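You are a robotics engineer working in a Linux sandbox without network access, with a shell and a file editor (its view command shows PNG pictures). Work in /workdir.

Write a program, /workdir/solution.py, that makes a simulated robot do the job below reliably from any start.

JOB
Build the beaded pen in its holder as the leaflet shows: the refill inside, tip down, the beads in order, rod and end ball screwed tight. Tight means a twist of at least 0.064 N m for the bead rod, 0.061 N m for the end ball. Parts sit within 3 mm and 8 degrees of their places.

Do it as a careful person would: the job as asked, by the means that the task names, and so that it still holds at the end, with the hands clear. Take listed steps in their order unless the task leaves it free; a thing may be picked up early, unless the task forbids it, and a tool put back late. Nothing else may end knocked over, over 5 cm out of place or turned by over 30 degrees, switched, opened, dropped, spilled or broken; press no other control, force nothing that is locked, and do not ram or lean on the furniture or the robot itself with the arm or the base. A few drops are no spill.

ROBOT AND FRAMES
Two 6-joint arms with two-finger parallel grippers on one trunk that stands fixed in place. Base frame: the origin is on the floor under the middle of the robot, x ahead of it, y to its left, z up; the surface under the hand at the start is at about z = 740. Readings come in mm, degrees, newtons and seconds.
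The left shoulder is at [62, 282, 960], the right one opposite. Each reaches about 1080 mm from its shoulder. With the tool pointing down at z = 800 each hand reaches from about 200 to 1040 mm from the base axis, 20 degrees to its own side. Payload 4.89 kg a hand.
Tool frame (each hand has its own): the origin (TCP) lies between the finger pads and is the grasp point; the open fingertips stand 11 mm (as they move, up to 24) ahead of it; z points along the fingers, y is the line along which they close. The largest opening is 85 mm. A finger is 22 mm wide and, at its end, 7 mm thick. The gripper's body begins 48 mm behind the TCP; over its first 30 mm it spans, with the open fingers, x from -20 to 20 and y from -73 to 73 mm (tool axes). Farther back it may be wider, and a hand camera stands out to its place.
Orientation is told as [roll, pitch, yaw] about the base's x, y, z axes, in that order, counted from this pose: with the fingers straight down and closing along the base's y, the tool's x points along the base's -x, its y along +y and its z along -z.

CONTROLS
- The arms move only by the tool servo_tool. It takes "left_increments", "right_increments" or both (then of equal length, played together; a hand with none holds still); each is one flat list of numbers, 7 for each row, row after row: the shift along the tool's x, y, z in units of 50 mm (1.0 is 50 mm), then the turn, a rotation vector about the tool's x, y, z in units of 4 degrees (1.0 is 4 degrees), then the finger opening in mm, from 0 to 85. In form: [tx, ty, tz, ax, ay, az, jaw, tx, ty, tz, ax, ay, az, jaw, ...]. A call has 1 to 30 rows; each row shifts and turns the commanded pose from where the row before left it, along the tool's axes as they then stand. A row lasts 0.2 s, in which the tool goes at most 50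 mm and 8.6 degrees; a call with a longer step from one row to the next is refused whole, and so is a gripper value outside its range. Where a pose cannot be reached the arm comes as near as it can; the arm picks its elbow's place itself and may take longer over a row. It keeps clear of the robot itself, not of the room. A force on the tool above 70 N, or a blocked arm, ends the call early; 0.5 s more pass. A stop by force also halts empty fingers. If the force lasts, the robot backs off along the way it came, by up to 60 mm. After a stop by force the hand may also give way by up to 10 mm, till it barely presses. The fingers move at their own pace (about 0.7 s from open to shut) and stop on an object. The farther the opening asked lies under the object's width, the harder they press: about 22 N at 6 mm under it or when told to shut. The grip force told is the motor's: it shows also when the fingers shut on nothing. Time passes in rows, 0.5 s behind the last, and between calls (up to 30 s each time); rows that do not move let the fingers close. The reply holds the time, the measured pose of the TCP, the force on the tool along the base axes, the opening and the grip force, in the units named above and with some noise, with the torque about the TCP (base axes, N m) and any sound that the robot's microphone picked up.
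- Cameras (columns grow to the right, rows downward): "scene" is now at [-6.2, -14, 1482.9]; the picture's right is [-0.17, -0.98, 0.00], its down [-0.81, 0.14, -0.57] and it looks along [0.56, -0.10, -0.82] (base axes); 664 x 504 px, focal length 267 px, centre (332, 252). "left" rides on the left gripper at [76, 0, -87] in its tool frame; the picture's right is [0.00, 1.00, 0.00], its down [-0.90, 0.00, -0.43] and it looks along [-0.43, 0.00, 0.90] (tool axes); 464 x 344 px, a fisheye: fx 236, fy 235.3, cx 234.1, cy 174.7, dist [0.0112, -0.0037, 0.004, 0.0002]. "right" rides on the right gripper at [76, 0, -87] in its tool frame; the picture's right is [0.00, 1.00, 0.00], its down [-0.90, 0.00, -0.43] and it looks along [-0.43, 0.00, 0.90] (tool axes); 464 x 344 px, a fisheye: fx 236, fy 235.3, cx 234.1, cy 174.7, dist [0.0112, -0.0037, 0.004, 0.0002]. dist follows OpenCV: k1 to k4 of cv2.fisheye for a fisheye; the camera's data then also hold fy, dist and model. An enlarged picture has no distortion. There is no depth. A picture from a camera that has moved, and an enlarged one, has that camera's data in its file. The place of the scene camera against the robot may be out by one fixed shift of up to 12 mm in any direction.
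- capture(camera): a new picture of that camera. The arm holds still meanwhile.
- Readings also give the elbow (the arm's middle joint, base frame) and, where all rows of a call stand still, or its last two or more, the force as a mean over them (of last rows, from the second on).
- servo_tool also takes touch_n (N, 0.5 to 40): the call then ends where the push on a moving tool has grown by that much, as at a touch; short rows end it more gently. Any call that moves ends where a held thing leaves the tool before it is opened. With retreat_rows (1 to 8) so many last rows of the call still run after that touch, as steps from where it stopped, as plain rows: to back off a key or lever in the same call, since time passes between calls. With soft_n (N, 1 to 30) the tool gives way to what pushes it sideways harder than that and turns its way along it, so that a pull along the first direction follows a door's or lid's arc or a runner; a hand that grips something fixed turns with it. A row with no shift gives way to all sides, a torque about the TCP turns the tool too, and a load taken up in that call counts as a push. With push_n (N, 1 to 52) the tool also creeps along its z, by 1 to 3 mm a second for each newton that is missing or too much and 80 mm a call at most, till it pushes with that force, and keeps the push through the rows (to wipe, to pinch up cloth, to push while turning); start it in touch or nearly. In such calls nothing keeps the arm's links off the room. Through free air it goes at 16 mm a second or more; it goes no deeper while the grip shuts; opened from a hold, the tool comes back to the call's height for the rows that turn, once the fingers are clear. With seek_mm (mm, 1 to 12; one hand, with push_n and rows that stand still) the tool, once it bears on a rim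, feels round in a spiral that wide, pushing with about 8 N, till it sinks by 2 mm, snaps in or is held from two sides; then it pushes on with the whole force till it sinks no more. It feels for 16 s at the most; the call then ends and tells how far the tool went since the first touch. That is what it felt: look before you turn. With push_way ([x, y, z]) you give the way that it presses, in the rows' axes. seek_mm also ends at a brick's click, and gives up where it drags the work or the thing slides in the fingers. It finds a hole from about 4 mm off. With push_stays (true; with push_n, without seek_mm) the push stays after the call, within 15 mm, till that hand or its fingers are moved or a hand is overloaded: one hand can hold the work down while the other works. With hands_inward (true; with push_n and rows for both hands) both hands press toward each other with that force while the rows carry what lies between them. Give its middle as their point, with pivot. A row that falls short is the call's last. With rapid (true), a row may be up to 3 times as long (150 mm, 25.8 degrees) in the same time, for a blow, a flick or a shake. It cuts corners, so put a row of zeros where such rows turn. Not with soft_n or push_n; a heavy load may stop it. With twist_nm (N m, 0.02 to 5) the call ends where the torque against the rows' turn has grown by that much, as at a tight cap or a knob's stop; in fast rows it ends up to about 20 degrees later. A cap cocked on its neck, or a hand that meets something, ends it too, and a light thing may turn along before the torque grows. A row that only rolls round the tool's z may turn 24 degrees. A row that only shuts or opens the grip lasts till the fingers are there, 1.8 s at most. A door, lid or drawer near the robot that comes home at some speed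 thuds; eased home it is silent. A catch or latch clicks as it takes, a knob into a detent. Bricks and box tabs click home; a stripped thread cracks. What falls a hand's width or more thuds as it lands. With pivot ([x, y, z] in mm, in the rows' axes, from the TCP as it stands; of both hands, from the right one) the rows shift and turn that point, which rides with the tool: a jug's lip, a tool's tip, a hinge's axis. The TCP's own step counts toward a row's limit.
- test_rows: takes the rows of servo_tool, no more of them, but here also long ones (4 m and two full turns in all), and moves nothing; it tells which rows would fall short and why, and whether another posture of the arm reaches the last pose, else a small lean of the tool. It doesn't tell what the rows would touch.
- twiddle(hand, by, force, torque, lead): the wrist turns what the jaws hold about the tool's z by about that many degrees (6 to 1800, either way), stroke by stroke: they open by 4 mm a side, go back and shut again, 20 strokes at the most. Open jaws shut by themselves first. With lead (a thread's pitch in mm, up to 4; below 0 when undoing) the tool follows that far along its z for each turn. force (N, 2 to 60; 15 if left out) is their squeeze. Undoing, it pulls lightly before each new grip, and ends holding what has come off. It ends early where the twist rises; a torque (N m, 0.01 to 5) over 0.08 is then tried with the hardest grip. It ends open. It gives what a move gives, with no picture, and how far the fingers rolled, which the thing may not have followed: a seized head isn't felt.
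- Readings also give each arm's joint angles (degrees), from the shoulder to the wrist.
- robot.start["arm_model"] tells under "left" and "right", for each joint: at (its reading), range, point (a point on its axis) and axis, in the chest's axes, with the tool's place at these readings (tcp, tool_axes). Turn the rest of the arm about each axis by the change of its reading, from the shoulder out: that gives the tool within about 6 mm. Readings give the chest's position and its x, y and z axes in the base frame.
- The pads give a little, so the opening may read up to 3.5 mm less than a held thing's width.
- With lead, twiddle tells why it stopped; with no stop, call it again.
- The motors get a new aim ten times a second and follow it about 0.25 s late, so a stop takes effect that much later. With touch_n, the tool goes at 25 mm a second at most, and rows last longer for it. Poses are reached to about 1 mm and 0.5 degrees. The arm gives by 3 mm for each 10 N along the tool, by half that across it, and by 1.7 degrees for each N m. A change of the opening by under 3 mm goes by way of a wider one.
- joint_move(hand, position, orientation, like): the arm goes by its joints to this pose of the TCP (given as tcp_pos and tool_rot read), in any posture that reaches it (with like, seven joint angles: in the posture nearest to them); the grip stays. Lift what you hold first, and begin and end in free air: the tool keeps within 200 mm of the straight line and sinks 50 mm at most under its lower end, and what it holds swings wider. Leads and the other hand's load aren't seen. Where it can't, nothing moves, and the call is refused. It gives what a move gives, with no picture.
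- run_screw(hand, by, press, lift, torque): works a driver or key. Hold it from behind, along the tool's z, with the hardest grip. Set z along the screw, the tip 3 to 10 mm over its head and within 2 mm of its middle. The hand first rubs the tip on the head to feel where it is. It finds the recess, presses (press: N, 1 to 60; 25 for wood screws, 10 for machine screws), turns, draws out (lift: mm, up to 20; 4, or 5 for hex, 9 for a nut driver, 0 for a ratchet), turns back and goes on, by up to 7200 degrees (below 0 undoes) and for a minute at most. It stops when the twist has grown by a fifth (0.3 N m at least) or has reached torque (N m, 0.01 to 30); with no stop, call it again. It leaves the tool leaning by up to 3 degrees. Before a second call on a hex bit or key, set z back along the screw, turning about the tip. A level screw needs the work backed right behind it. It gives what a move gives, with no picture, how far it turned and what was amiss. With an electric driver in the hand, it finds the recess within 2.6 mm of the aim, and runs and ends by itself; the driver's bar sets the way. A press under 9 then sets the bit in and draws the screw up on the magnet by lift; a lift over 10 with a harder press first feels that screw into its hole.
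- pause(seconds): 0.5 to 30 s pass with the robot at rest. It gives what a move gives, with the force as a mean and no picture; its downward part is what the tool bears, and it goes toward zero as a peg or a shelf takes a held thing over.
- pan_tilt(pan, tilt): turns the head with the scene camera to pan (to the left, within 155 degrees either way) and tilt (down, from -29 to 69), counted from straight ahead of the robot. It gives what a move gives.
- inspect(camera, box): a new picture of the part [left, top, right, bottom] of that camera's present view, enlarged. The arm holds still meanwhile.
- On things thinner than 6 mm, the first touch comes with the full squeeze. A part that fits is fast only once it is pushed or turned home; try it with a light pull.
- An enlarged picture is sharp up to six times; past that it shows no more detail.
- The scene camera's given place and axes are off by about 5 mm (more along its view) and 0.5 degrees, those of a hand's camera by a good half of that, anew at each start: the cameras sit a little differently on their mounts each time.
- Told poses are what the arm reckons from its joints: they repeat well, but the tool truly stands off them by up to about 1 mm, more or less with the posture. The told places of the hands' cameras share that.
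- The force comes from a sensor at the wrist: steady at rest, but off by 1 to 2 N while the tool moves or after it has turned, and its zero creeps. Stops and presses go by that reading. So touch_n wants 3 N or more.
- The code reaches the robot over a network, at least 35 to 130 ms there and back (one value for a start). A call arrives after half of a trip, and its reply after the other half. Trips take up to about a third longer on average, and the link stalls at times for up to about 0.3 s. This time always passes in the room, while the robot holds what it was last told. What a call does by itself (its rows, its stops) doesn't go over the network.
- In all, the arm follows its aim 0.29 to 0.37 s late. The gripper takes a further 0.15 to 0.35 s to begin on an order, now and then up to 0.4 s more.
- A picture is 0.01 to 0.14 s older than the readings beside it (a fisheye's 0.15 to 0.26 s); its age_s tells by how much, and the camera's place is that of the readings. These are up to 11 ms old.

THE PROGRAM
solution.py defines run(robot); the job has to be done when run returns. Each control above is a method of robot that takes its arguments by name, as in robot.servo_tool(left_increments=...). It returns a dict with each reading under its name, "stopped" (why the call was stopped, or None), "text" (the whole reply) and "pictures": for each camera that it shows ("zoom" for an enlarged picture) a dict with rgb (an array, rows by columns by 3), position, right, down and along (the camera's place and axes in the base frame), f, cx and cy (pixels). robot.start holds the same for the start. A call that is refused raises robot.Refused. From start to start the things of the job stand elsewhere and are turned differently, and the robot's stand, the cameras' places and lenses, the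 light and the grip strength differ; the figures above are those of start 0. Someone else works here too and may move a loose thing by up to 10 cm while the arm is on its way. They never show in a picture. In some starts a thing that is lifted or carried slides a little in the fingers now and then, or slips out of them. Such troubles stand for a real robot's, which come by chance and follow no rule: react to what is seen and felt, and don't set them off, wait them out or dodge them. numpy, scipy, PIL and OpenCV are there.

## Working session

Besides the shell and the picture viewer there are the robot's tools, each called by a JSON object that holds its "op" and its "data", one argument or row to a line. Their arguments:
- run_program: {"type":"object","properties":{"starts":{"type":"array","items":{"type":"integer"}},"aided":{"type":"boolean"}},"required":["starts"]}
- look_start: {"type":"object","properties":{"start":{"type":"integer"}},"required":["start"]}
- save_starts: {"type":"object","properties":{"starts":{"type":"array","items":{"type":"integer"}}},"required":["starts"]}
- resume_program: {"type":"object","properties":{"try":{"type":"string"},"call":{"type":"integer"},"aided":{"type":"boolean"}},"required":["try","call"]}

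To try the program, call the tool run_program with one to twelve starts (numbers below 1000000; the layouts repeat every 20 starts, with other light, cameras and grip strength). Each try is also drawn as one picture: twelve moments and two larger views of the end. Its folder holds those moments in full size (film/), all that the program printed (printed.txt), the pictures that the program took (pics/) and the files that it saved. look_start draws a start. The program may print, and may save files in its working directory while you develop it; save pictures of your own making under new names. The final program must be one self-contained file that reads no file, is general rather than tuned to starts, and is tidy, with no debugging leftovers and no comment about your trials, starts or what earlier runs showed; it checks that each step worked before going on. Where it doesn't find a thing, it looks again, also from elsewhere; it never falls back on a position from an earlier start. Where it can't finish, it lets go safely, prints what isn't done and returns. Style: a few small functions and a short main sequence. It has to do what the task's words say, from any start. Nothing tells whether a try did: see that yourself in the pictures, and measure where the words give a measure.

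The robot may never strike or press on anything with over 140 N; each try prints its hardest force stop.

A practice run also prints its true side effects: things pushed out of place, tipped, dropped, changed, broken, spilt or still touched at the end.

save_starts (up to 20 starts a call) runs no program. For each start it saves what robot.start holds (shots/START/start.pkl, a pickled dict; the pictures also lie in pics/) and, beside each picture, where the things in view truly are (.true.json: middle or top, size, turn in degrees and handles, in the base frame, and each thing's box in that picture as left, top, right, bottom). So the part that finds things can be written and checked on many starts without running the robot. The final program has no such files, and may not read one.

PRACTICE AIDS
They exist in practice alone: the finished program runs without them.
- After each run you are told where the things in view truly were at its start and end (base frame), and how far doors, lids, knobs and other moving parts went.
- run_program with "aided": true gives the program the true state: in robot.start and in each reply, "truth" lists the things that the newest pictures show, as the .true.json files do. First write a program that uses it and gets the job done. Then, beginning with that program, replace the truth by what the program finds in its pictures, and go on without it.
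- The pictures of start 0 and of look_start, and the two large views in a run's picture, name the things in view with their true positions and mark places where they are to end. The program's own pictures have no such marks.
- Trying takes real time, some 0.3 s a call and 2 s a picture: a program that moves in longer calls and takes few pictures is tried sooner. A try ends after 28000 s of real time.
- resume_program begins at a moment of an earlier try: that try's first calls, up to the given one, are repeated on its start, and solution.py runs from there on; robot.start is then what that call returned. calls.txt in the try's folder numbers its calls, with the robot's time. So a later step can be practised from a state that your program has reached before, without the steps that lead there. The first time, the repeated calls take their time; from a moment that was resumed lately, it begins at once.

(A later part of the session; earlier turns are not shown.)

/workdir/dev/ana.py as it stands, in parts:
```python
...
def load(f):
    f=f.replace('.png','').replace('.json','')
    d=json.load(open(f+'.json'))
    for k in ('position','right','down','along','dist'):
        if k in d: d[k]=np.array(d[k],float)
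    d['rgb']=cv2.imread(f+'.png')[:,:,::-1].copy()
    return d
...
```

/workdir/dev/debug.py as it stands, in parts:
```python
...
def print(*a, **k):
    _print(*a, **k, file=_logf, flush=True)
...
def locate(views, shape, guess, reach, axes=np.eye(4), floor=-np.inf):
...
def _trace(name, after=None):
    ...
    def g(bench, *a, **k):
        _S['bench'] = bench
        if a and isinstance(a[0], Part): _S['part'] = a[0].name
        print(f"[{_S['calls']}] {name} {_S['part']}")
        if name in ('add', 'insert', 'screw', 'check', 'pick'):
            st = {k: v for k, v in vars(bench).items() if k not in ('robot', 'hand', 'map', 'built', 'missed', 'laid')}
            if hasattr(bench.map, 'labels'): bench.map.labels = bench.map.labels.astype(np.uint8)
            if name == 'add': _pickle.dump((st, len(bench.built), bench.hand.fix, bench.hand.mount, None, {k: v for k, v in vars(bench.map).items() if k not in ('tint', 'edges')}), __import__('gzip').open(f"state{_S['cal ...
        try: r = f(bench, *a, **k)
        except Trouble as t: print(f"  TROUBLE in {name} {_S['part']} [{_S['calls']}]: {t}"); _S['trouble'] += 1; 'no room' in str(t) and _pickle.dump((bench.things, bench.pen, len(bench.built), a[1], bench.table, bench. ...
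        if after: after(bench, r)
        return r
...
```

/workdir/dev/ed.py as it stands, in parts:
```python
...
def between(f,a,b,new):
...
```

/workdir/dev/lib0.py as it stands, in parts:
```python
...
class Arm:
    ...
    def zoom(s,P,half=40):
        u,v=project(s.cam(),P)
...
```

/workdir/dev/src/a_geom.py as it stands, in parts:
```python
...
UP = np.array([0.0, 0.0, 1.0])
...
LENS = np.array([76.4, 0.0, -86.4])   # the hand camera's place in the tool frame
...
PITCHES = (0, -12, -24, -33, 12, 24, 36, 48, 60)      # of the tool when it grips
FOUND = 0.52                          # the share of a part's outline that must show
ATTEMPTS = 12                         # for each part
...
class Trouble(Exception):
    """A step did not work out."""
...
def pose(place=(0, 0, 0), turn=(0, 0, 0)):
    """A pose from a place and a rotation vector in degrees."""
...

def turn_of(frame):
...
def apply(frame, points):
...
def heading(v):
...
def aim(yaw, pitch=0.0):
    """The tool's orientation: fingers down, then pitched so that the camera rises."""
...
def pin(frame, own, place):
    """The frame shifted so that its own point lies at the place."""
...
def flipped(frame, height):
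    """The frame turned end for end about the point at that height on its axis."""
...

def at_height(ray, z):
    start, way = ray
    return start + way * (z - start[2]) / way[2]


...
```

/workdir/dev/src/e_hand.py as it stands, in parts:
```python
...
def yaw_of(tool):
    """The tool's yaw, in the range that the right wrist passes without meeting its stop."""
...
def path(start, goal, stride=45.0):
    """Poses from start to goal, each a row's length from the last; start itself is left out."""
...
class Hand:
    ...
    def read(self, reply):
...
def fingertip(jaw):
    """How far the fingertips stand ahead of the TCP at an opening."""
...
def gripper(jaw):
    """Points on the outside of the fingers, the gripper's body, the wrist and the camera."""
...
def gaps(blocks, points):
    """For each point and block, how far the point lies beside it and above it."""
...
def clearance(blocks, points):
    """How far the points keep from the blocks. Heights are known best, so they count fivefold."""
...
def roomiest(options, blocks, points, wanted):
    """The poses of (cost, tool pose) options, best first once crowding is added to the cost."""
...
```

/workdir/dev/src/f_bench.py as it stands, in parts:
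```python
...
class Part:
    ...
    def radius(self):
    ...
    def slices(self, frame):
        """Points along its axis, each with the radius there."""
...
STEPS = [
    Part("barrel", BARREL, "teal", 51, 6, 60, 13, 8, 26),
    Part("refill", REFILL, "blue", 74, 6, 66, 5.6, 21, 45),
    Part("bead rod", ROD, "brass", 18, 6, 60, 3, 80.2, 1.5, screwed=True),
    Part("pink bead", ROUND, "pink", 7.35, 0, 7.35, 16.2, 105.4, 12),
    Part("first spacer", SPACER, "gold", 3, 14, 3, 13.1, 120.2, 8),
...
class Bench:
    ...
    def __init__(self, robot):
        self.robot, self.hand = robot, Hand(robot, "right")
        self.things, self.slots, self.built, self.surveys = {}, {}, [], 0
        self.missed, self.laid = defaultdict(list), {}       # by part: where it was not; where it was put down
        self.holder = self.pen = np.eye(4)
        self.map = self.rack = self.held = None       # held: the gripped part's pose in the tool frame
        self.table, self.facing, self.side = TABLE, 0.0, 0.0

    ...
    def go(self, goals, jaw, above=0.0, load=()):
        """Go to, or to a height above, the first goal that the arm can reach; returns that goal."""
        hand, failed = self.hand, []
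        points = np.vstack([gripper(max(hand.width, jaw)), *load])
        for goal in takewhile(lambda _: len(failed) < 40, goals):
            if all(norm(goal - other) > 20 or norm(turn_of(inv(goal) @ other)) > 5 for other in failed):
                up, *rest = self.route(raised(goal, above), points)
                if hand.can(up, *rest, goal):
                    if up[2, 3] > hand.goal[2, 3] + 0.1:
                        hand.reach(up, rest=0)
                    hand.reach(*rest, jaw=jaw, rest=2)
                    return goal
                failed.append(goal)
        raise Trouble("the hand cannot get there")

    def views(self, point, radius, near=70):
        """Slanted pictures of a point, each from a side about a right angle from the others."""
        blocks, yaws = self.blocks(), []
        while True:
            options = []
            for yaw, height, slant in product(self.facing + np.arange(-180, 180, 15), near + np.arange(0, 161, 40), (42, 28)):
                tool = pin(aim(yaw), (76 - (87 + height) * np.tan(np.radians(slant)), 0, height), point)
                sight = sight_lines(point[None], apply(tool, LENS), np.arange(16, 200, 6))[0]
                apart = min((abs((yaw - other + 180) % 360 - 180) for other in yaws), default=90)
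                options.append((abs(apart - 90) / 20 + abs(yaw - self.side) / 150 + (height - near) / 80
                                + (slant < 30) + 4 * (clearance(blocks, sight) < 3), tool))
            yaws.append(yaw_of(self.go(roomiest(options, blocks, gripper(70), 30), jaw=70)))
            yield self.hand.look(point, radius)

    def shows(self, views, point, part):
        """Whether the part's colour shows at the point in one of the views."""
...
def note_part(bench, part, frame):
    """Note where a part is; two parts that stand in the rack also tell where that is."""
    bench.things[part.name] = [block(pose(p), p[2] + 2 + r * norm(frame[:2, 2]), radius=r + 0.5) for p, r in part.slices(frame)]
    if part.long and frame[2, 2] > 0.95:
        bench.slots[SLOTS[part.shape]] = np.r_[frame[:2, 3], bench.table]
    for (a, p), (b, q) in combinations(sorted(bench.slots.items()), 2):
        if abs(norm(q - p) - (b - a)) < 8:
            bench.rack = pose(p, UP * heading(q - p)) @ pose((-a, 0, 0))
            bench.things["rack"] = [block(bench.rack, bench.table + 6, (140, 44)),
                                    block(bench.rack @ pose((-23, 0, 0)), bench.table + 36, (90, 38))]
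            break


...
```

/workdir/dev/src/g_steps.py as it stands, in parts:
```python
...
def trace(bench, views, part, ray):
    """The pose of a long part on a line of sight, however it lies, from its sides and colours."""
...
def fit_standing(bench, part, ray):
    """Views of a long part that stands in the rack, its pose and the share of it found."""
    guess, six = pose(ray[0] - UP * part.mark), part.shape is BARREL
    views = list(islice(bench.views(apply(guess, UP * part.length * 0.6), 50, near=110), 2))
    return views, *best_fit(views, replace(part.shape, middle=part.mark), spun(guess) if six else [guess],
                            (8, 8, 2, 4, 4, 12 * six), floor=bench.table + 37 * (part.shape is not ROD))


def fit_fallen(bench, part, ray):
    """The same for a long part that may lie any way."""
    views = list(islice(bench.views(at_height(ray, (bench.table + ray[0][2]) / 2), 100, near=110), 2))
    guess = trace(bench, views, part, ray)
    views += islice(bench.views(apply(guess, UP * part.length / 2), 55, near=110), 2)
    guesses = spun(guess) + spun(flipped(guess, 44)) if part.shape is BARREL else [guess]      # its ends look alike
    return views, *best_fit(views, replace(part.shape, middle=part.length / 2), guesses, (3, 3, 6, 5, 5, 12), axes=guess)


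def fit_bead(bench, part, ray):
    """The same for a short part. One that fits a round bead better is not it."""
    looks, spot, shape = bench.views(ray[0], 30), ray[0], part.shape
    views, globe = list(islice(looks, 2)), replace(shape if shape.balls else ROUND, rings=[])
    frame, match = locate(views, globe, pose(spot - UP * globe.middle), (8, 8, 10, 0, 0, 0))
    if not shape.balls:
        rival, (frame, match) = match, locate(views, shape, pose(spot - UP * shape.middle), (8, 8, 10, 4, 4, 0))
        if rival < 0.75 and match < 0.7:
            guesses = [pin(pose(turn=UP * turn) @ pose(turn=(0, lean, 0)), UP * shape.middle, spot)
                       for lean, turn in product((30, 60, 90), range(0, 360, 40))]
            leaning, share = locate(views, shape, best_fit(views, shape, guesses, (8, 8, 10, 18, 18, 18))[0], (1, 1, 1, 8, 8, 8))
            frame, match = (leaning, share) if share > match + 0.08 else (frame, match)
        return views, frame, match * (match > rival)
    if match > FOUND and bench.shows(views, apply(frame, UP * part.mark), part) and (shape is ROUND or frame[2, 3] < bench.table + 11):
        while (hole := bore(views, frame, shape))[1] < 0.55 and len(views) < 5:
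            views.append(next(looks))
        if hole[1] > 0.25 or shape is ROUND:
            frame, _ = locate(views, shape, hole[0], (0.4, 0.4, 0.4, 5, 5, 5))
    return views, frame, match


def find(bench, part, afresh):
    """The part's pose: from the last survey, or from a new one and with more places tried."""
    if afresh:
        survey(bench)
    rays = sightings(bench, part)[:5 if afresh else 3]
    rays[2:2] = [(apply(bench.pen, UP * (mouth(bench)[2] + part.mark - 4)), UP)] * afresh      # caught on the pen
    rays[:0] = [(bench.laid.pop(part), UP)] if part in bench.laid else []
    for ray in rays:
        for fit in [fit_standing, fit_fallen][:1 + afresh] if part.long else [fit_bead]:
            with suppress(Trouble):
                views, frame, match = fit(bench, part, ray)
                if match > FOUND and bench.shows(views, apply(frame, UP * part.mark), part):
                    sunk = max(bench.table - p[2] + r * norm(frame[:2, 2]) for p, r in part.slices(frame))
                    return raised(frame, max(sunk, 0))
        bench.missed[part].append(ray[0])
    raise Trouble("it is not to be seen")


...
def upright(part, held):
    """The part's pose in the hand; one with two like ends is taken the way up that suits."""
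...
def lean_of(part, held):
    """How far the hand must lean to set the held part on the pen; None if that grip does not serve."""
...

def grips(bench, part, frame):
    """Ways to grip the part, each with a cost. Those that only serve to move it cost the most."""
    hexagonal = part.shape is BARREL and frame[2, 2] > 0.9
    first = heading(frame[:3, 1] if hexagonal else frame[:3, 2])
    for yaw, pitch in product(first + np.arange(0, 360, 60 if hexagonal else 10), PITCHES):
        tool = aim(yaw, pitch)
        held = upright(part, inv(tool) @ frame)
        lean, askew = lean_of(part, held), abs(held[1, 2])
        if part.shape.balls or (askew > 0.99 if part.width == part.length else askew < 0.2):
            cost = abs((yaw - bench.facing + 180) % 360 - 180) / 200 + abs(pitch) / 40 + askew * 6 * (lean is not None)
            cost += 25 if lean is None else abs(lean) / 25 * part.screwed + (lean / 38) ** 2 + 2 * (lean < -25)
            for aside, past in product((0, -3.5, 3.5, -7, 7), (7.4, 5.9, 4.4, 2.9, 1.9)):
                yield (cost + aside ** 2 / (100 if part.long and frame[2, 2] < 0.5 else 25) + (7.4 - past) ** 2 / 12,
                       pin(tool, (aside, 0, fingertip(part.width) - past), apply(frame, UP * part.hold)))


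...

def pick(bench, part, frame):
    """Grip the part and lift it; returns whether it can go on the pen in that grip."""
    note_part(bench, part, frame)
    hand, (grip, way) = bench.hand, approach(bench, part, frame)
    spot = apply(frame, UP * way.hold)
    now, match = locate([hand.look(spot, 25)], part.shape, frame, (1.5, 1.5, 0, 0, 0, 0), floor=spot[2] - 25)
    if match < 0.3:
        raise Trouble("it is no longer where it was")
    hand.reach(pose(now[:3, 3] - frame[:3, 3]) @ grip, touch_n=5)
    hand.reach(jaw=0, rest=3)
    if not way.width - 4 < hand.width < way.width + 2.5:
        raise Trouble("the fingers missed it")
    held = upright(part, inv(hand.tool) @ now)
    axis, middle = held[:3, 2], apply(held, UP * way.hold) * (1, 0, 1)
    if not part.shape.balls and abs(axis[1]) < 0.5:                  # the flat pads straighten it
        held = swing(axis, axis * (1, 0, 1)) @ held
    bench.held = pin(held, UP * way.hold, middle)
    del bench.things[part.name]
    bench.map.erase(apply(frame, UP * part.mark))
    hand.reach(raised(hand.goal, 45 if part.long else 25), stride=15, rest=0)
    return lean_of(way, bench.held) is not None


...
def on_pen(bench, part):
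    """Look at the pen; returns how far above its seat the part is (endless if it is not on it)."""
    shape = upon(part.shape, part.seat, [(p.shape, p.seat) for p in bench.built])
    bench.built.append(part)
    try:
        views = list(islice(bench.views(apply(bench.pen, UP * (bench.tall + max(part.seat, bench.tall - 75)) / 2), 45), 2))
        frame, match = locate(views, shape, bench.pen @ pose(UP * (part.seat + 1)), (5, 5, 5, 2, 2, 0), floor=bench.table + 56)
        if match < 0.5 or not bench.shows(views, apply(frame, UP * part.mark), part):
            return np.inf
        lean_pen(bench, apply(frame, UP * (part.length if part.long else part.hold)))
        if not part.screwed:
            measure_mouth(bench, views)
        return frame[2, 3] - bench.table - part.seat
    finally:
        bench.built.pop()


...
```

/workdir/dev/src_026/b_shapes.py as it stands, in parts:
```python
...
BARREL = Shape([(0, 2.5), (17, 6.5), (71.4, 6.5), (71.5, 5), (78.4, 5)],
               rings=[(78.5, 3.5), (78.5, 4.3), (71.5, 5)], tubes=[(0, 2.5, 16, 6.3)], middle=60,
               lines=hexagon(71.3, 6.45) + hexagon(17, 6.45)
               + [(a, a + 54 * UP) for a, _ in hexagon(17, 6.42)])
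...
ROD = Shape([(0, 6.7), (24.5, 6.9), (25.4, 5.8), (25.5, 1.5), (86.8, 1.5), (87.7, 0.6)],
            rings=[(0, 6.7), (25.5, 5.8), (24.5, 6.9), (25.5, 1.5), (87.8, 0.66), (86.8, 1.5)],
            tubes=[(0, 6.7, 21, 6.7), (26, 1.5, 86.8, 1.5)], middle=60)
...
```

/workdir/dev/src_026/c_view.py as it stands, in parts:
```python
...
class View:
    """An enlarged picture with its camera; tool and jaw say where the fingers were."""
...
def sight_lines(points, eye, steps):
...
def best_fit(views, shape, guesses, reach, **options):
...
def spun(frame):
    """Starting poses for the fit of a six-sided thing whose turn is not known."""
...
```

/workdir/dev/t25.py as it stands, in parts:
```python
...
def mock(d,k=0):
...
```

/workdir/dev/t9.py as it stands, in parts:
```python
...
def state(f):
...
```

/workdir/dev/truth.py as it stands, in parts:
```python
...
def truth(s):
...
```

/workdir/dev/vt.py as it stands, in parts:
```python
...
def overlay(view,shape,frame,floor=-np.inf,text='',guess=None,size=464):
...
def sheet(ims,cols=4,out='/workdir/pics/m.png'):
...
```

```bash
cd /workdir && grep -v cannot runs/028_start14/log.txt | sed -n '/DROP barrel/,$p' | grep -E "fit_fallen|pick m|TROUBLE" | cut -c1-150 | head -40; grep -h "fit_fallen" runs/028_start*/log.txt | awk '{print $3}' | sort | uniq -c | tr '\n' ' '
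```

```text
  TROUBLE in insert barrel [52]: dropped on purpose
    fit45 fit_fallen m=0.84 at [521.49 -63.19 745.25] tilt 90.2 d [ 2.83 -1.91  0.56] [ -2.6  -2.8 -11.6]
    fit46 fit_fallen m=0.66 at [520.59 -63.24 745.62] tilt 90.9 d [ 1.89 -1.82  0.32] [-2.6 -1.8 19. ]
    fit47 fit_fallen m=0.84 at [521.42 -63.17 745.27] tilt 90.2 d [ 2.77 -1.9   0.51] [-3.  -2.4  7.4]
    fit48 fit_fallen m=0.62 at [523.86 -71.62 745.24] tilt 89.9 d [ 2.42 -1.46 -0.31] [ -2.6  -2.8 -11.6]
    fit49 fit_fallen m=0.62 at [523.82 -71.64 745.24] tilt 89.9 d [ 2.37 -1.47 -0.3 ] [-3.1 -2.4  7.5]
    fit50 fit_fallen m=0.47 at [523.08 -71.68 745.41] tilt 89.2 d [ 1.64 -1.53 -0.49] [-2.7 -1.6 19. ]
  TROUBLE in pick barrel [85]: there is no room to grip it
    fit56 fit_fallen m=0.77 at [521.34 -63.17 745.61] tilt 90.0 d [0.03 1.29 1.23] [ -1.8  -0.9 -14.7]
    fit57 fit_fallen m=0.74 at [520.97 -63.39 746.09] tilt 90.2 d [-0.5   1.64  1.33] [-1.8 -0.3 18.1]
    fit58 fit_fallen m=0.77 at [521.28 -63.16 745.6 ] tilt 90.1 d [-0.01  1.26  1.21] [-1.9 -0.5  4.4]
    fit59 fit_fallen m=0.83 at [523.62 -71.44 745.54] tilt 89.8 d [-0.12  1.49  0.21] [ -1.7  -0.8 -15.3]
    fit60 fit_fallen m=0.83 at [523.62 -71.51 745.54] tilt 89.8 d [-0.14  1.48  0.28] [-1.7 -0.5  4.3]
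    fit61 fit_fallen m=0.80 at [523.25 -71.59 746.02] tilt 89.9 d [-0.62  1.84  0.23] [-2.  -0.3 18.2]
    fit62 pick m=0.50 at [518.   -51.49 746.02] tilt 89.8 d [0.07 0.02 0.  ] [-0. -0. -0.]
  TROUBLE in pick barrel [125]: stopped in row 2 (right hand): the force on the tool changed by as much as was asked; the commanded pose now lies on t
    fit68 fit_fallen m=0.77 at [521.26 -63.34 746.02] tilt 90.0 d [ 2.21 -1.05  0.52] [  1.1   1.2 -15.1]
    fit69 fit_fallen m=0.73 at [520.85 -63.53 746.47] tilt 90.2 d [ 1.67 -0.74  0.6 ] [ 1.6  0.9 18.4]
    fit70 fit_fallen m=0.77 at [521.2  -63.36 746.01] tilt 89.9 d [ 2.16 -1.07  0.52] [1.3 1.  4. ]
    fit71 fit_fallen m=0.75 at [523.57 -71.69 746.01] tilt 90.0 d [ 2.33 -1.27 -0.42] [  1.2   1.2 -15.7]
    fit72 fit_fallen m=0.75 at [523.54 -71.68 746.02] tilt 89.9 d [ 2.29 -1.27 -0.44] [1.4 1.  3.9]
    fit73 fit_fallen m=0.73 at [523.17 -71.8  746.43] tilt 90.1 d [ 1.81 -0.98 -0.41] [ 1.3  0.9 18.5]
  TROUBLE in pick barrel [160]: there is no room to grip it
    fit79 fit_fallen m=0.76 at [521.42 -63.1  745.89] tilt 90.0 d [-0.47  1.86  3.33] [-0.9 -1.1 -9.8]
    fit80 fit_fallen m=0.64 at [520.75 -63.33 746.08] tilt 90.3 d [-1.2   1.85  3.36] [-0.8 -0.5 19. ]
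    fit81 fit_fallen m=0.76 at [521.16 -63.19 745.79] tilt 90.0 d [-0.7   1.69  3.34] [-1.  -1.   6.9]
    fit82 fit_fallen m=0.82 at [523.85 -71.42 745.96] tilt 89.9 d [-0.58  2.1   2.39] [-0.7 -1.1 -9.3]
    fit83 fit_fallen m=0.82 at [523.52 -71.51 745.81] tilt 89.9 d [-0.87  1.86  2.39] [-1.  -1.   6.8]
    fit84 fit_fallen m=0.56 at [524.56 -71.54 745.91] tilt 89.4 d [0.05 2.25 2.71] [ -0.3  -0.9 -19. ]
    fit85 pick m=0.36 at [518.42 -52.05 746.  ] tilt 89.9 d [ 0.22 -0.65  0.  ] [-0. -0. -0.]
  TROUBLE in pick barrel [200]: stopped in row 2 (right hand): the force on the tool changed by as much as was asked; the commanded pose now lies on t
    fit91 fit_fallen m=0.79 at [521.39 -62.97 745.7 ] tilt 90.1 d [ 2.61 -1.88  0.26] [ -0.2  -1.6 -10.1]
    fit92 fit_fallen m=0.64 at [520.71 -63.19 746.05] tilt 90.7 d [ 1.82 -1.75  0.27] [-0. -1. 19.]
    fit93 fit_fallen m=0.79 at [521.2  -63.04 745.64] tilt 90.1 d [ 2.44 -2.    0.28] [-0.4 -1.5  7.3]
    fit94 fit_fallen m=0.73 at [523.86 -71.41 745.84] tilt 89.9 d [ 2.4  -1.67 -0.55] [-0.2 -1.6 -9.3]
    fit95 fit_fallen m=0.74 at [523.61 -71.49 745.64] tilt 89.9 d [ 2.21 -1.93 -0.55] [-0.4 -1.4  7.3]
    fit96 fit_fallen m=0.54 at [523.08 -71.78 745.92] tilt 89.7 d [ 1.56 -1.84 -0.42] [-0.4 -1.3 19. ]
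  TROUBLE in pick barrel [234]: there is no room to grip it
    fit102 fit_fallen m=0.86 at [521.6  -62.97 745.45] tilt 90.3 d [ 2.04 -0.63  0.65] [ -1.5  -1.7 -11.3]
    fit103 fit_fallen m=0.67 at [520.77 -63.1  745.91] tilt 90.8 d [ 1.11 -0.43  0.52] [-1.4 -1.  19. ]
      1 m=0.45       1 m=0.46       3 m=0.47       2 m=0.48       2 m=0.49       2 m=0.50       4 m=0.51       4 m=0.52       1 m=0.53       1 m=0.54       3 m=0.55       1 m=0.56       2 m=0.57       3 m=0.58       7 m=0.60       2 m=0.61       3 m=0.62       6 m=0.63       8 m=0.64       1 m=0.65       3 m=0.66      10 m=0.67       8 m=0.68       9 m=0.69       1 m=0.70       2 m=0.72       5 m=0.73       5 m=0.74       3 m=0.75       3 m=0.76       5 m=0.77       2 m=0.79       3 m=0.80       1 m=0.81       5 m=0.82       6 m=0.83       7 m=0.84       1 m=0.85       1 m=0.86 
```

```bash
cd /workdir && cat dev/t23.py dev/vt.py dev/t9.py | head -90; ls runs/028_start14/pics | head -5; ls runs/028_start14/pics | wc -l; sed -n 50,90p runs/028_start14/calls.txt | cut -c1-100
```

```text
from dev.sv import *
ims=[]
for d,pi,limit in (('runs/023_start12',0,2),('runs/023_start14',0,3),('runs/023_start5',0,3),('runs/022_start35',1,2),('runs/022_start21',2,1),('runs/019_start35',0,2)):
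    part=STEPS[pi]
    sts=sorted(glob.glob(d+'/state*')); b,fix=state(sts[min(pi,len(sts)-1)]); b.built=STEPS[:pi]
    fs=sorted(glob.glob(d+'/pics/*zoom.json')); num=[int(os.path.basename(f)[:3]) for f in fs]; js=[json.load(open(f)) for f in fs]
    done=0
    sv=surveys(d)
    for k,(n,files) in enumerate(sv[1:],1):
        end=sv[k+1][0] if k+1<len(sv) else 9999
        b.map=Survey([View(load(f),fix) for f in files],b.holder[:3,3]); b.rack=None
        rays=sightings(b,part)
        if not rays: print(d,n,'no ray'); continue
        ray=rays[0]; p=at_height(ray,b.table+5)
        vs=[View(load(f),fix) for f,m,j in zip(fs,num,js) if n+2<m<end and j['f']<760]
        vs=[v for v in vs if norm(v.pixels(p)-256)<110][:2]
        if len(vs)<2: print(d,n,'no views',ray[0]); continue
        t=time.time(); g=trace(b,vs,part,ray); t1=time.time()-t
        f,m=best_fit(vs,replace(part.shape,middle=part.length/2),spun(g),(3,3,6,5,5,12),axes=g)
        print(d,n,apply(f,UP*part.length/2),f[:3,2],'%.2f'%m,'t %.1f %.1f'%(t1,time.time()-t),[round(v.f) for v in vs],b.shows(vs,apply(f,UP*part.mark),part),flush=True)
        ims+=[overlay(vs[0],part.shape,f,text=f'{d[5:]} {m:.2f}',guess=g)]
        done+=1
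        if done>=limit: break
sheet([i.resize((348,348)) for i in ims],4)
import sys,glob,json,time
sys.path.insert(0,'/workdir')
exec(''.join(open(f).read() for f in sorted(glob.glob('/workdir/dev/src/*.py'))))
from dev.ana import load
from PIL import Image,ImageDraw
def overlay(view,shape,frame,floor=-np.inf,text='',guess=None,size=464):
    im=Image.fromarray((255*(view.rgb/255)**.75).astype(np.uint8));D=ImageDraw.Draw(im)
    for fr,c in ((guess,(0,90,255)),(frame,(0,255,0))):
        if fr is None: continue
        for u,v in view.pixels(outline(view,shape,fr,floor)[0]): D.rectangle([u,v,u+(c[1]>200),v+(c[1]>200)],fill=c)
    D.text((3,3),text,fill=(255,0,255)); return im.resize((size,size*im.size[1]//im.size[0]))
def sheet(ims,cols=4,out='/workdir/pics/m.png'):
    w,h=ims[0].size;W=Image.new('RGB',(w*min(cols,len(ims)),h*((len(ims)+cols-1)//cols)))
    for i,im in enumerate(ims): W.paste(im,((i%cols)*w,(i//cols)*h))
    W.save(out)
from dev.vt import *
from dev.truth import truth
import gzip,pickle
np.set_printoptions(precision=2,suppress=True)
def state(f):
    st,n,fix,mount,lens,mp=pickle.load(gzip.open(f)); b=Bench.__new__(Bench); vars(b).update(st); b.built=STEPS[:n]; b.missed=defaultdict(list); b.laid={}
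    b.map=Survey.__new__(Survey); vars(b.map).update(mp); return b,fix
if __name__=='__main__':
  for s in (0,10,17):
    b,fix=state(sorted(glob.glob(f'runs/016_start{s}/state*'))[0])
    fs=sorted(glob.glob(f'runs/016_start{s}/pics/*zoom.json'))
    b.map=Survey([View(load(f),fix) for f in fs[12:15]],b.holder[:3,3]); note_things(b)
    for p in (STEPS[4],STEPS[8]):
        T=[np.array(t['centre']) for t in truth(s) if t['name'] in ('gold spacer','end ball')]
        N=[t['name'] for t in truth(s) if t['name'] in ('gold spacer','end ball')]
        o=[]
        for r in sightings(b,p):
            x=at_height(r,758); d=[norm(x-t) for t in T]; o.append((N[np.argmin(d)][:4] if min(d)<12 else '-',round(min(d),1)))
        print(s,p.name,o)
    bright = b.map.mask(["gold", "brass", "yellow", "wood", "shade", "brown", "white", "grey"])
    print([round(float(bright[b.map.window(np.r_[g[:2],758],8)].mean()),2) for g in b.things['pegs']])
  for s,c,ax in ((10,(736.5,36.3,747.7),(.92,-.27,.3)),(17,(855.6,-36.45,746.5),(.58,-.43,.69))):
    b,fix=state(sorted(glob.glob(f'runs/016_start{s}/state*'))[-1]); p=STEPS[3]
    fr=pin(swing(UP,np.array(ax)),UP*7.35,c); t=time.time()
    for g in islice(roomiest(grips(b,p,fr),b.blocks(p.name),gripper(24),8),0,40,8):
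        h=upright(p,inv(g)@fr); print(s,'yaw',round(yaw_of(g)),'pitch',round(np.degrees(np.arcsin(g[2,0]))),'held',apply(h,UP*7.35),'lean',round(np.degrees(np.arctan2(h[0,2],-h[2,2]))),round(time.time()-t,1))
000_left.json
000_left.png
000_right.json
000_right.png
000_scene.json
210
50 63.5 s test_rows
51 66.9 s servo_tool
52 68.8 s servo_tool
53 70.5 s servo_tool
54 71.8 s servo_tool
55 72.0 s test_rows
56 73.9 s servo_tool
57 74.1 s inspect
58 74.3 s test_rows
59 78.0 s servo_tool
60 78.1 s inspect
61 79.0 s test_rows
62 83.7 s servo_tool
63 83.8 s inspect
64 84.0 s inspect
65 84.1 s inspect
66 84.2 s inspect
67 84.4 s inspect
68 86.8 s test_rows
69 90.3 s servo_tool
70 90.5 s inspect
71 90.7 s test_rows
72 94.4 s servo_tool
73 94.6 s inspect
74 96.7 s test_rows
75 100.5 s servo_tool
76 100.6 s inspect
77 100.8 s test_rows
78 104.5 s servo_tool
79 104.7 s inspect
80 105.6 s test_rows
81 107.3 s servo_tool
82 107.5 s inspect
83 107.7 s test_rows
84 111.4 s servo_tool
85 111.5 s inspect
86 129.0 s servo_tool
87 130.3 s servo_tool
88 130.5 s test_rows
89 132.6 s servo_tool
90 132.7 s inspect
```

```bash
cd /workdir && cat > dev/t28.py <<'E'
from dev.sv import *
import re
def inspects(d):
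    calls=[int(l.split()[0]) for l in open(d+'/calls.txt') if 'inspect' in l]
    fs=sorted(glob.glob(d+'/pics/*zoom.json'),key=lambda f:int(os.path.basename(f).split('_')[0])); 
    return list(zip(calls,fs))
def fallen(d,name):
    L=open(d+'/log.txt').read().split('\n'); out=[]; last=None
    for l in L:
        if 'fit_fallen' in l: last=l
        if re.match(r'\[\d+\] find',l): last=None
        m=re.match(r'\[(\d+)\] pick '+name,l)
        if m and last: out.append((int(m[1]),np.array(re.search(r'at \[(.*?)\]',last)[1].split(),float)))
    return out
if __name__=='__main__':
  part=STEPS[0]; ims=[]
  for d in sorted(glob.glob('runs/02[78]_start*')):
    ins=inspects(d)
    for n,spot in fallen(d,'barrel')[:4]:
        b,fix=state(sorted(glob.glob(d+'/state*'))[0]); vs=[View(load(f),fix) for c,f in ins if c<=n][-4:]
        ray=(spot,UP); g=trace(b,vs[2:],part,ray); sh=replace(part.shape,middle=39); o=[]
        for gg in (g,flipped(g,44)):
            f,m=best_fit(vs,sh,spun(gg),(3,3,6,5,5,12),axes=g); e=locate(vs,replace(sh,lines=[]),f,[0]*6)[1]; t=locate(vs,replace(sh,lines=[],rings=[]),f,[0]*6)[1]
            o.append(f'{m:.2f} ends {e:.2f} cone {t:.2f} {f[:3,2].round(1)}')
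            if len(ims)<20: ims.append(overlay(vs[3],sh,f,text=d[5:]+o[-1],size=300))
        print(d,n,' | '.join(o),flush=True)
  sheet(ims,4)
E
python -m dev.t28
```

```text
runs/027_start0 86 0.88 ends 0.85 cone 0.96 [ 0.7 -0.7 -0. ] | 0.65 ends 0.24 cone 0.37 [-0.7  0.7 -0. ]
runs/027_start0 121 0.77 ends 0.68 cone 0.87 [ 0.7 -0.7 -0. ] | 0.78 ends 0.27 cone 0.27 [-0.7  0.7 -0. ]
runs/027_start0 155 0.76 ends 0.59 cone 0.66 [ 0.7 -0.7 -0. ] | 0.73 ends 0.29 cone 0.33 [-0.7  0.7  0. ]
runs/027_start0 188 0.83 ends 0.75 cone 0.80 [ 0.7 -0.7 -0. ] | 0.67 ends 0.20 cone 0.24 [-0.7  0.7 -0. ]
runs/027_start11 86 0.82 ends 0.69 cone 0.70 [ 1.  -0.2 -0.1] | 0.60 ends 0.22 cone 0.38 [-1.   0.2  0.1]
runs/027_start11 133 0.80 ends 0.72 cone 0.78 [ 1. -0.  0.] | 0.66 ends 0.22 cone 0.24 [-1.  0. -0.]
runs/027_start11 181 0.77 ends 0.69 cone 0.80 [-1.  0.  0.] | 0.78 ends 0.33 cone 0.33 [ 1. -0.  0.]
runs/027_start11 227 0.81 ends 0.66 cone 0.68 [ 1. -0. -0.] | 0.64 ends 0.18 cone 0.21 [-1.  0.  0.]
runs/027_start18 103 0.81 ends 0.80 cone 0.75 [ 0.2 -1.  -0. ] | 0.76 ends 0.24 cone 0.24 [-0.2  1.   0. ]
runs/027_start18 153 0.82 ends 0.76 cone 0.89 [-0.6 -0.8 -0. ] | 0.64 ends 0.22 cone 0.31 [ 0.6  0.8 -0. ]
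runs/027_start18 194 0.78 ends 0.68 cone 0.88 [-0.6 -0.8 -0. ] | 0.83 ends 0.39 cone 0.39 [ 0.6  0.8 -0. ]
runs/027_start18 244 0.89 ends 0.93 cone 0.93 [ 0.6  0.8 -0. ] | 0.59 ends 0.22 cone 0.38 [-0.6 -0.8  0. ]
runs/027_start5 120 0.80 ends 0.71 cone 0.80 [ 0.2  1.  -0. ] | 0.63 ends 0.22 cone 0.38 [-0.2 -1.   0. ]
runs/027_start5 160 0.78 ends 0.78 cone 0.85 [ 0.2  1.  -0. ] | 0.62 ends 0.25 cone 0.33 [-0.2 -1.  -0. ]
runs/027_start5 200 0.88 ends 0.75 cone 0.75 [ 0.2  1.  -0. ] | 0.61 ends 0.20 cone 0.23 [-0.2 -1.  -0. ]
runs/027_start5 241 0.87 ends 0.78 cone 0.78 [ 0.2  1.  -0. ] | 0.58 ends 0.17 cone 0.17 [-0.2 -1.  -0. ]
runs/027_start8 86 0.81 ends 0.74 cone 0.94 [1. 0. 0.] | 0.63 ends 0.24 cone 0.31 [-1. -0. -0.]
runs/027_start8 120 0.83 ends 0.77 cone 0.91 [ 1.  0. -0.] | 0.66 ends 0.21 cone 0.25 [-1.  0. -0.]
runs/027_start8 168 0.74 ends 0.66 cone 0.89 [-0.8 -0.6 -0. ] | 0.77 ends 0.33 cone 0.33 [0.8 0.6 0. ]
runs/027_start8 208 0.75 ends 0.62 cone 0.84 [-0.8 -0.6  0. ] | 0.81 ends 0.33 cone 0.33 [0.8 0.6 0. ]
runs/028_start0 86 0.84 ends 0.77 cone 0.89 [-0.9  0.4 -0. ] | 0.81 ends 0.23 cone 0.27 [ 0.9 -0.4  0. ]
runs/028_start11 103 0.67 ends 0.56 cone 0.05 [-0.2 -0.2  1. ] | 0.68 ends 0.20 cone 0.20 [ 0.2  0.2 -1. ]
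runs/028_start11 144 0.64 ends 0.66 cone 0.03 [-0.1  0.   1. ] | 0.58 ends 0.31 cone 0.31 [ 0.1 -0.  -1. ]
runs/028_start12 85 0.61 ends 0.28 cone 0.40 [-0.6  0.8 -0. ] | 0.85 ends 0.95 cone 0.95 [ 0.6 -0.8  0. ]
runs/028_start12 139 0.73 ends 0.74 cone 0.86 [ 0.6 -0.8  0. ] | 0.69 ends 0.18 cone 0.18 [-0.7  0.8  0. ]
runs/028_start14 85 0.84 ends 0.87 cone 0.90 [ 0.3 -1.   0. ] | 0.63 ends 0.26 cone 0.38 [-0.3  1.  -0. ]
runs/028_start14 119 0.77 ends 0.62 cone 0.73 [ 0.3 -1.   0. ] | 0.83 ends 0.38 cone 0.38 [-0.3  1.   0. ]
runs/028_start14 160 0.78 ends 0.63 cone 0.86 [ 0.3 -1.   0. ] | 0.75 ends 0.26 cone 0.33 [-0.3  1.   0. ]
runs/028_start14 194 0.75 ends 0.61 cone 0.76 [ 0.3 -1.   0. ] | 0.82 ends 0.28 cone 0.28 [-0.3  1.   0. ]
runs/028_start18 86 0.42 ends 0.34 cone 0.33 [ 0.6 -0.8 -0. ] | 0.32 ends 0.14 cone 0.10 [-0.6  0.8  0. ]
runs/028_start18 136 0.83 ends 0.72 cone 0.87 [-0.6 -0.8  0. ] | 0.69 ends 0.27 cone 0.37 [ 0.6  0.8 -0. ]
runs/028_start4 86 0.80 ends 0.93 cone 0.93 [ 0.7 -0.7 -0. ] | 0.56 ends 0.23 cone 0.43 [-0.7  0.7  0. ]
runs/028_start5 104 0.68 ends 0.54 cone 0.06 [ 0.1 -0.3  1. ] | 0.73 ends 0.17 cone 0.17 [-0.1  0.3 -1. ]
runs/028_start5 145 0.69 ends 0.66 cone 0.11 [-0.1 -0.1  1. ] | 0.67 ends 0.28 cone 0.28 [ 0.1  0.1 -1. ]
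runs/028_start8 103 0.84 ends 0.75 cone 0.76 [ 0.7 -0.8 -0. ] | 0.69 ends 0.27 cone 0.44 [-0.6  0.8 -0. ]
runs/028_start8 151 0.84 ends 0.86 cone 0.94 [ 0.7 -0.7 -0. ] | 0.61 ends 0.24 cone 0.36 [-0.7  0.7 -0. ]
runs/028_start8 190 0.83 ends 0.75 cone 0.95 [ 0.6 -0.8 -0. ] | 0.68 ends 0.26 cone 0.36 [-0.6  0.8 -0. ]
```

```bash
cd /workdir && cat > dev/tmp.py <<'E'
from dev.ed import *
sub('a_geom', '''def at_height(ray, z):''', '''def alike(a, b):
    """Whether two poses are within some 15 mm or 10 degrees of each other."""
    return norm((a - b) * (60, 60, 60, 1)) < 15


def at_height(ray, z):''',
 'FOUND = 0.52                          # the share of a part\'s outline that must show',
 'FOUND = 0.52                          # the share of a short part\'s outline that must show')
sub('f_bench',
 'if all(norm(goal - other) > 20 or norm(turn_of(inv(goal) @ other)) > 5 for other in failed):',
 'if not any(alike(goal, other) for other in failed):',
 '''        self.missed, self.laid = defaultdict(list), {}       # by part: where it was not; where it was put down
''', '''        self.missed, self.grips = defaultdict(list), defaultdict(list)     # by part: where it was not; grips tried
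        self.laid = {}                                                     # and where it was put down
''',
 '''    def views(self, point, radius, near=70):
        """Slanted pictures of a point, each from a side about a right angle from the others."""
        blocks, yaws = self.blocks(), []
''', '''    def views(self, *points, radius, near=70):
        """Slanted pictures of some points, each from a side about a right angle from the others."""
        blocks, yaws, point = self.blocks(), [], np.mean(points, 0)
''',
 '''                sight = sight_lines(point[None], apply(tool, LENS), np.arange(16, 200, 6))[0]
''', '''                sights = sight_lines(np.array(points), apply(tool, LENS), np.arange(16, 200, 6))
''',
 '+ (slant < 30) + 4 * (clearance(blocks, sight) < 3), tool))',
 '+ (slant < 30) + 4 * np.mean([clearance(blocks, s) < 3 for s in sights]), tool))',
 'if part.long and frame[2, 2] > 0.95:', 'if part.long and frame[2, 2] > 0.95 and not bench.grips[part]:')
sub('g_steps',
 'bench.views(apply(guess, UP * part.length * 0.6), 50, near=110)', 'bench.views(apply(guess, UP * part.length * 0.6), radius=50, near=110)',
 '(bench.table + ray[0][2]) / 2), 100, near=110)', '(bench.table + ray[0][2]) / 2), radius=100, near=110)',
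 'bench.views(ray[0], 30)', 'bench.views(ray[0], radius=30)',
 '''        views = list(islice(bench.views(apply(bench.pen, UP * (bench.tall + max(part.seat, bench.tall - 75)) / 2), 45), 2))
''', '''        middle = apply(bench.pen, UP * (bench.tall + max(part.seat, bench.tall - 75)) / 2)
        views = list(islice(bench.views(middle, radius=45), 2))
''',
 'if match > FOUND and bench.shows(views, apply(frame, UP * part.mark), part):\n                    sunk',
 'if match > FOUND - 0.08 * part.long and bench.shows(views, apply(frame, UP * part.mark), part):\n                    sunk')
between('g_steps', '    views += islice(bench.views(apply(guess, UP * part.length / 2)', '\n\ndef fit_bead', '''    views += islice(bench.views(*apply(guess, np.linspace(0, UP * part.length, 5)), radius=55, near=110), 2)
    shape = replace(part.shape, middle=part.length / 2)
    fits = [best_fit(views, shape, spun(g), (3, 3, 6, 5, 5, 12), axes=guess) for g in (guess, flipped(guess, 44))]
    return views, *max(fits, key=lambda fit: locate(views, replace(shape, lines=[]), fit[0], np.zeros(6))[1])      # by its ends
''')
between('g_steps', 'def grips(', '\n\ndef pick(', '''def grips(bench, part, frame, slack):
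    """Ways to grip the part, each with a cost. Those that only serve to move it cost the most."""
    hexagonal = part.shape is BARREL and frame[2, 2] > 0.9
    first = heading(frame[:3, 1] if hexagonal else frame[:3, 2])
    for yaw, pitch in product(first + np.arange(0, 360, 60 if hexagonal else 10), PITCHES):
        tool = aim(yaw, pitch)
        held = upright(part, inv(tool) @ frame)
        lean, askew = lean_of(part, held), abs(held[1, 2])
        if part.shape.balls or (askew > 0.99 if part.width == part.length else askew < slack):
            cost = abs((yaw - bench.facing + 180) % 360 - 180) / 200 + abs(pitch) / 40
            cost += askew * 6 * (lean is not None or part.long)
            cost += 25 if lean is None else abs(lean) / 25 * part.screwed + (lean / 38) ** 2 + 2 * (lean < -25)
            for aside, past in product((0, -3.5, 3.5, -7, 7), (7.4, 5.9, 4.4, 2.9, 1.9)):
                yield (cost + aside ** 2 / (100 if part.long and frame[2, 2] < 0.5 else 25) + (7.4 - past) ** 2 / 12,
                       pin(tool, (aside, 0, fingertip(part.width) - past), apply(frame, UP * part.hold)))


def approach(bench, part, frame):
    """Bring the open fingers over the part; returns the grip, and the part as it will be held.

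    Where there is no room for the usual grip, it is gripped at another height, by its ends or askew.
    """
    spot, tried = apply(frame, UP * part.hold), bench.grips[part]
    peg = [b for b in bench.things.get("pegs", []) if norm(b[:2] - spot[:2]) < 12]
    blocks = [b for b in bench.blocks(part.name) if b not in peg]
    holds = [part] + [replace(part, hold=z, width=2 * part.shape.radius(z)) for z in (45, 19) if part.long]
    ways = [(way, 0.2, 8) for way in holds] + [(way, 0.65, 28) for way in holds if part.long]
    ways += [(replace(part, width=part.length, hold=part.length / 2), 0.2, 8)] * (part.shape is not ROD)
    for way, slack, spare in ways:
        jaw = min(way.width + spare, 85)
        wider = [b for b in bench.things[part.name] if b[6] > way.width / 2 + 3 and part.long]
        options = [(cost + 5 * sum(alike(tool, other) for other in tried), tool) for cost, tool in grips(bench, way, frame, slack)]
        with suppress(Trouble):
            tried.append(bench.go(roomiest(options, blocks + wider, gripper(jaw), 8), jaw, above=35))
            return tried[-1], way
    raise Trouble("there is no room to grip it")
''')
sub('g_steps', 'if not part.shape.balls and abs(axis[1]) < 0.5:', 'if not part.shape.balls and abs(axis[1]) < 0.8:')
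E
python -m dev.tmp; sed -i "s/'missed', 'laid')/'missed', 'laid', 'grips')/" dev/debug.py; sed -i 's/b.laid={}/b.laid={}; b.grips=defaultdict(list)/' dev/t9.py
cat > dev/t27.py <<'E'
from dev.t25 import *
def why(d,f,p):
    things,pen,n,frame,table,facing=pk.load(open(f,'rb'))
    b=mock(d); rack=b.things['rack']; b.things,b.pen,b.built,b.table,b.facing=things,pen,STEPS[:n],table,facing; things['rack']=rack
    for k in range(3):
      try:
        g,way=approach(b,p,frame); h=inv(g)@frame
        print(f,way.hold,way.width,'jaw',b.hand.jaw,'yaw %.0f pitch %.0f'%(yaw_of(g),np.degrees(np.arcsin(g[2,0]))),apply(h,UP*way.hold),h[:3,2],lean_of(way,h))
      except Trouble as t: print(f,t)
why('runs/028_start5','runs/028_start5/noroom341.pkl',STEPS[1])
why('runs/028_start8','runs/028_start8/noroom557.pkl',STEPS[2])
why('runs/028_start14','runs/028_start14/noroom160.pkl',STEPS[0])
E
python -m dev.t27
```

```text
runs/028_start5/noroom341.pkl 66 5.6 jaw 13.6 yaw -19 pitch -0 [ 0.  -0.  22.5] [1.   0.   0.04] 92.38041457451003
runs/028_start5/noroom341.pkl 66 5.6 jaw 13.6 yaw -19 pitch -0 [ 0.  -0.  22.5] [1.   0.   0.04] 92.38041457451003
runs/028_start5/noroom341.pkl 66 5.6 jaw 13.6 yaw -19 pitch -0 [ 0.  -0.  22.5] [1.   0.   0.04] 92.38041457451003
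runs/028_start8/noroom557.pkl there is no room to grip it
runs/028_start8/noroom557.pkl there is no room to grip it
runs/028_start8/noroom557.pkl there is no room to grip it
runs/028_start14/noroom160.pkl 60 13 jaw 21 yaw 106 pitch -33 [ 7.   0.  21.5] [ 0.84 -0.   -0.55] 56.974592085485014
runs/028_start14/noroom160.pkl 60 13 jaw 21 yaw 106 pitch -33 [ 7.   0.  21.5] [ 0.84 -0.   -0.55] 56.974592085485014
runs/028_start14/noroom160.pkl 60 13 jaw 21 yaw 106 pitch -33 [ 7.   0.  21.5] [ 0.84 -0.   -0.55] 56.974592085485014Traceback (most recent call last):
  File "<frozen runpy>", line 203, in _run_module_as_main
  File "<frozen runpy>", line 88, in _run_code
  File "/workdir/dev/tmp.py", line 2, in <module>
    sub('a_geom', '''def at_height(ray, z):''', '''def alike(a, b):
    ~~~^^^^^^^^^^^^^^^^^^^^^^^^^^^^^^^^^^^^^^^^^^^^^^^^^^^^^^^^^^^^
        """Whether two poses are within some 15 mm or 10 degrees of each other."""
        ^^^^^^^^^^^^^^^^^^^^^^^^^^^^^^^^^^^^^^^^^^^^^^^^^^^^^^^^^^^^^^^^^^^^^^^^^^
    ...<4 lines>...
     'FOUND = 0.52                          # the share of a part\'s outline that must show',
     ^^^^^^^^^^^^^^^^^^^^^^^^^^^^^^^^^^^^^^^^^^^^^^^^^^^^^^^^^^^^^^^^^^^^^^^^^^^^^^^^^^^^^^^^
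     'FOUND = 0.52                          # the share of a short part\'s outline that must show')
     ^^^^^^^^^^^^^^^^^^^^^^^^^^^^^^^^^^^^^^^^^^^^^^^^^^^^^^^^^^^^^^^^^^^^^^^^^^^^^^^^^^^^^^^^^^^^^^
  File "/workdir/dev/ed.py", line 2, in sub
    p='/workdir/dev/src/'+f if '/' not in f else '/workdir/'+f;s=open(p).read()
                                                                 ~~~~^^^
FileNotFoundError: [Errno 2] No such file or directory: '/workdir/dev/src/a_geom'
```

```bash
cd /workdir && cat dev/ed.py && sed -i -E "s/^(sub|between)\('([a-z_]+)'/\1('\2.py'/" dev/tmp.py && python -m dev.tmp && python -m dev.t27
```

```text
def sub(f,*pairs):
    p='/workdir/dev/src/'+f if '/' not in f else '/workdir/'+f;s=open(p).read()
    for a,b in zip(pairs[::2],pairs[1::2]):
        assert s.count(a)==1,(f,a,s.count(a));s=s.replace(a,b)
    open(p,'w').write(s)
def between(f,a,b,new):
    p='/workdir/dev/src/'+f;s=open(p).read();i=s.index(a);j=s.index(b,i+1) if b else len(s)
    open(p,'w').write(s[:i]+new+s[j:])
runs/028_start5/noroom341.pkl 66 5.6 jaw 13.6 yaw -19 pitch -0 [ 0.  -0.  22.5] [1.   0.   0.04] 92.38041457451003
runs/028_start5/noroom341.pkl 66 5.6 jaw 13.6 yaw -9 pitch -0 [-3.5 -0.  22.5] [0.98 0.17 0.04] 92.41709308342195
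runs/028_start5/noroom341.pkl 66 5.6 jaw 13.6 yaw -29 pitch -0 [ 3.5  0.  22.5] [ 0.98 -0.17  0.04] 92.41709308342195
runs/028_start8/noroom557.pkl there is no room to grip it
runs/028_start8/noroom557.pkl there is no room to grip it
runs/028_start8/noroom557.pkl there is no room to grip it
runs/028_start14/noroom160.pkl 60 13 jaw 21 yaw 106 pitch -33 [ 7.   0.  21.5] [ 0.84 -0.   -0.55] 56.974592085485014
runs/028_start14/noroom160.pkl 60 13 jaw 21 yaw 106 pitch -12 [ 7. -0. 20.] [ 0.98 -0.   -0.21] 77.97459208548501
runs/028_start14/noroom160.pkl 60 13 jaw 21 yaw 106 pitch -0 [ 0. -0. 20.] [ 1. -0. -0.] 89.97459208548501
```

```bash
cd /workdir && cat > dev/t29.py <<'E'
from dev.t25 import *
from collections import Counter
rng=np.random.default_rng(int(sys.argv[1]))
def opts(b,part,frame,slack,rolls):
    first=heading(frame[:3,2])
    for yaw,pitch,roll in product(first+np.arange(0,360,10),PITCHES,rolls):
        tool=aim(yaw,pitch)@pose(turn=(roll,0,0)); held=inv(tool)@frame; askew=abs(held[1,2])
        if (askew>.99 if part.width==part.length else askew<slack):
            for aside,past in product((0,-7,7),(4.4,1.9)):
                yield (abs(pitch)/40+askew,pin(tool,(aside,0,fingertip(part.width)-past),apply(frame,UP*part.hold)))
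def ok(b,part,frame,ways,slack,spare,rolls):
    blocks=b.blocks(part.name)
    for way in ways:
        wider=[x for x in b.things[part.name] if x[6]>way.width/2+3]
        if next(roomiest(list(opts(b,way,frame,slack,rolls)),blocks+wider,gripper(min(way.width+spare,85)),1),None) is not None: return True
    return False
C=Counter(); ds=sorted(glob.glob('runs/028_start*')+glob.glob('runs/022_start*')); t0=time.time()
while time.time()-t0<400:
    d=ds[rng.integers(len(ds))]; k=rng.integers(3); p=STEPS[k]; b=mock(d); b.built=STEPS[:k]
    for s in STEPS[:k+1]: b.things.pop(s.name,None)
    t=rng.uniform(0,1.2); c=b.rack[:3,3]*(1-t)+b.holder[:3,3]*t+np.r_[rng.normal(size=2)*45,0]
    fr=pin(pose(turn=UP*rng.uniform(0,360))@pose(turn=(0,90+3.4*(k==2),0)),UP*12,(0,0,p.radius)); fr=pose(c-apply(fr,UP*40)*(1,1,0))@fr
    if any(gaps(b.blocks('table','leaflet','beyond'),q[None])[0].min()<r or gaps(b.things['leaflet'],q[None])[0].min()<r for q,r in p.slices(fr)): continue
    note_part(b,p,fr); holds=[p]+[replace(p,hold=z,width=2*p.shape.radius(z)) for z in (45,19)]
    if ok(b,p,fr,holds,.2,8,[0]): C['plain']+=1; continue
    r=dict(skew=ok(b,p,fr,holds,.65,28,[0]),roll=ok(b,p,fr,holds,.2,8,[-15,15]),ends=k<2 and ok(b,p,fr,[replace(p,width=p.length,hold=p.length/2)],.2,8,[0]),
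           tip=ok(b,p,fr,[replace(p,hold=z,width=2*p.shape.radius(z)) for z in (8,p.length-5)],.2,8,[0]))
    C[p.name+' '+' '.join(k for k in r if r[k])]+=1
print(C)
E
(python -m dev.t29 1 & python -m dev.t29 2; wait)
```

```text
Traceback (most recent call last):
  File "/workdir/dev/t29.py", line 21, in <module>
    t=rng.uniform(0,1.2); c=b.rack[:3,3]*(1-t)+b.holder[:3,3]*t+np.r_[rng.normal(size=2)*45,0]
                            ~~~~~~^^^^^^
TypeError: 'NoneType' object is not subscriptable
Traceback (most recent call last):
  File "/workdir/dev/t29.py", line 21, in <module>
    t=rng.uniform(0,1.2); c=b.rack[:3,3]*(1-t)+b.holder[:3,3]*t+np.r_[rng.normal(size=2)*45,0]
                            ~~~~~~^^^^^^
TypeError: 'NoneType' object is not subscriptable
```

```bash
cd /workdir && cat > dev/t30.py <<'E'
from dev.t25 import *
for d in sorted(glob.glob('runs/02[2678]_start*')):
    fs=sorted(glob.glob(d+'/state*'))
    S=[state(f)[0] for f in fs[:3]]
    if S[0].rack is None: print(d,[s.rack is not None for s in S],S[0].slots,[t['centre'] for t in truth(int(d.split('start')[1])%20) if t['name'] in('pen barrel','ink refill','bead rod')])
E
python -m dev.t30; sed -i 's/; b.built=STEPS\[:k\]$/; b.built=STEPS[:k]\n    if b.rack is None: continue/' dev/t29.py; (python -m dev.t29 1 & python -m dev.t29 2; wait)
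```

```text
runs/022_start31 [False, True, True] {0.0: array([407.39, 126.25, 745.26]), 47.0: array([600.65, 119.57, 745.26])} [[393.0, 169.0, 785.0], [406.0, 125.0, 785.0], [417.0, 80.0, 790.0]]
Counter({'plain': 432, 'refill ': 13, 'barrel skew ends tip': 5, 'bead rod ': 5, 'refill skew': 4, 'bead rod skew tip': 3, 'bead rod tip': 3, 'barrel roll': 3, 'refill skew ends tip': 3, 'barrel ends tip': 2, 'bead rod roll tip': 2, 'bead rod skew roll tip': 2, 'barrel ends': 2, 'refill skew ends': 2, 'barrel roll ends': 1, 'refill ends': 1, 'bead rod skew roll': 1, 'barrel skew tip': 1, 'bead rod skew': 1, 'barrel skew roll tip': 1, 'refill skew tip': 1, 'barrel skew roll ends tip': 1, 'refill tip': 1})
Counter({'plain': 508, 'refill ends': 5, 'refill skew': 5, 'refill skew ends tip': 5, 'refill ': 4, 'bead rod tip': 4, 'bead rod ': 4, 'barrel ends': 3, 'bead rod skew': 3, 'barrel skew ends': 3, 'bead rod skew roll tip': 2, 'barrel roll': 2, 'refill tip': 2, 'bead rod skew tip': 2, 'barrel roll ends': 2, 'barrel ': 2, 'barrel skew roll': 1, 'refill skew roll ends': 1, 'barrel skew roll ends': 1, 'refill skew ends': 1, 'barrel skew roll ends tip': 1, 'barrel ends tip': 1})
```

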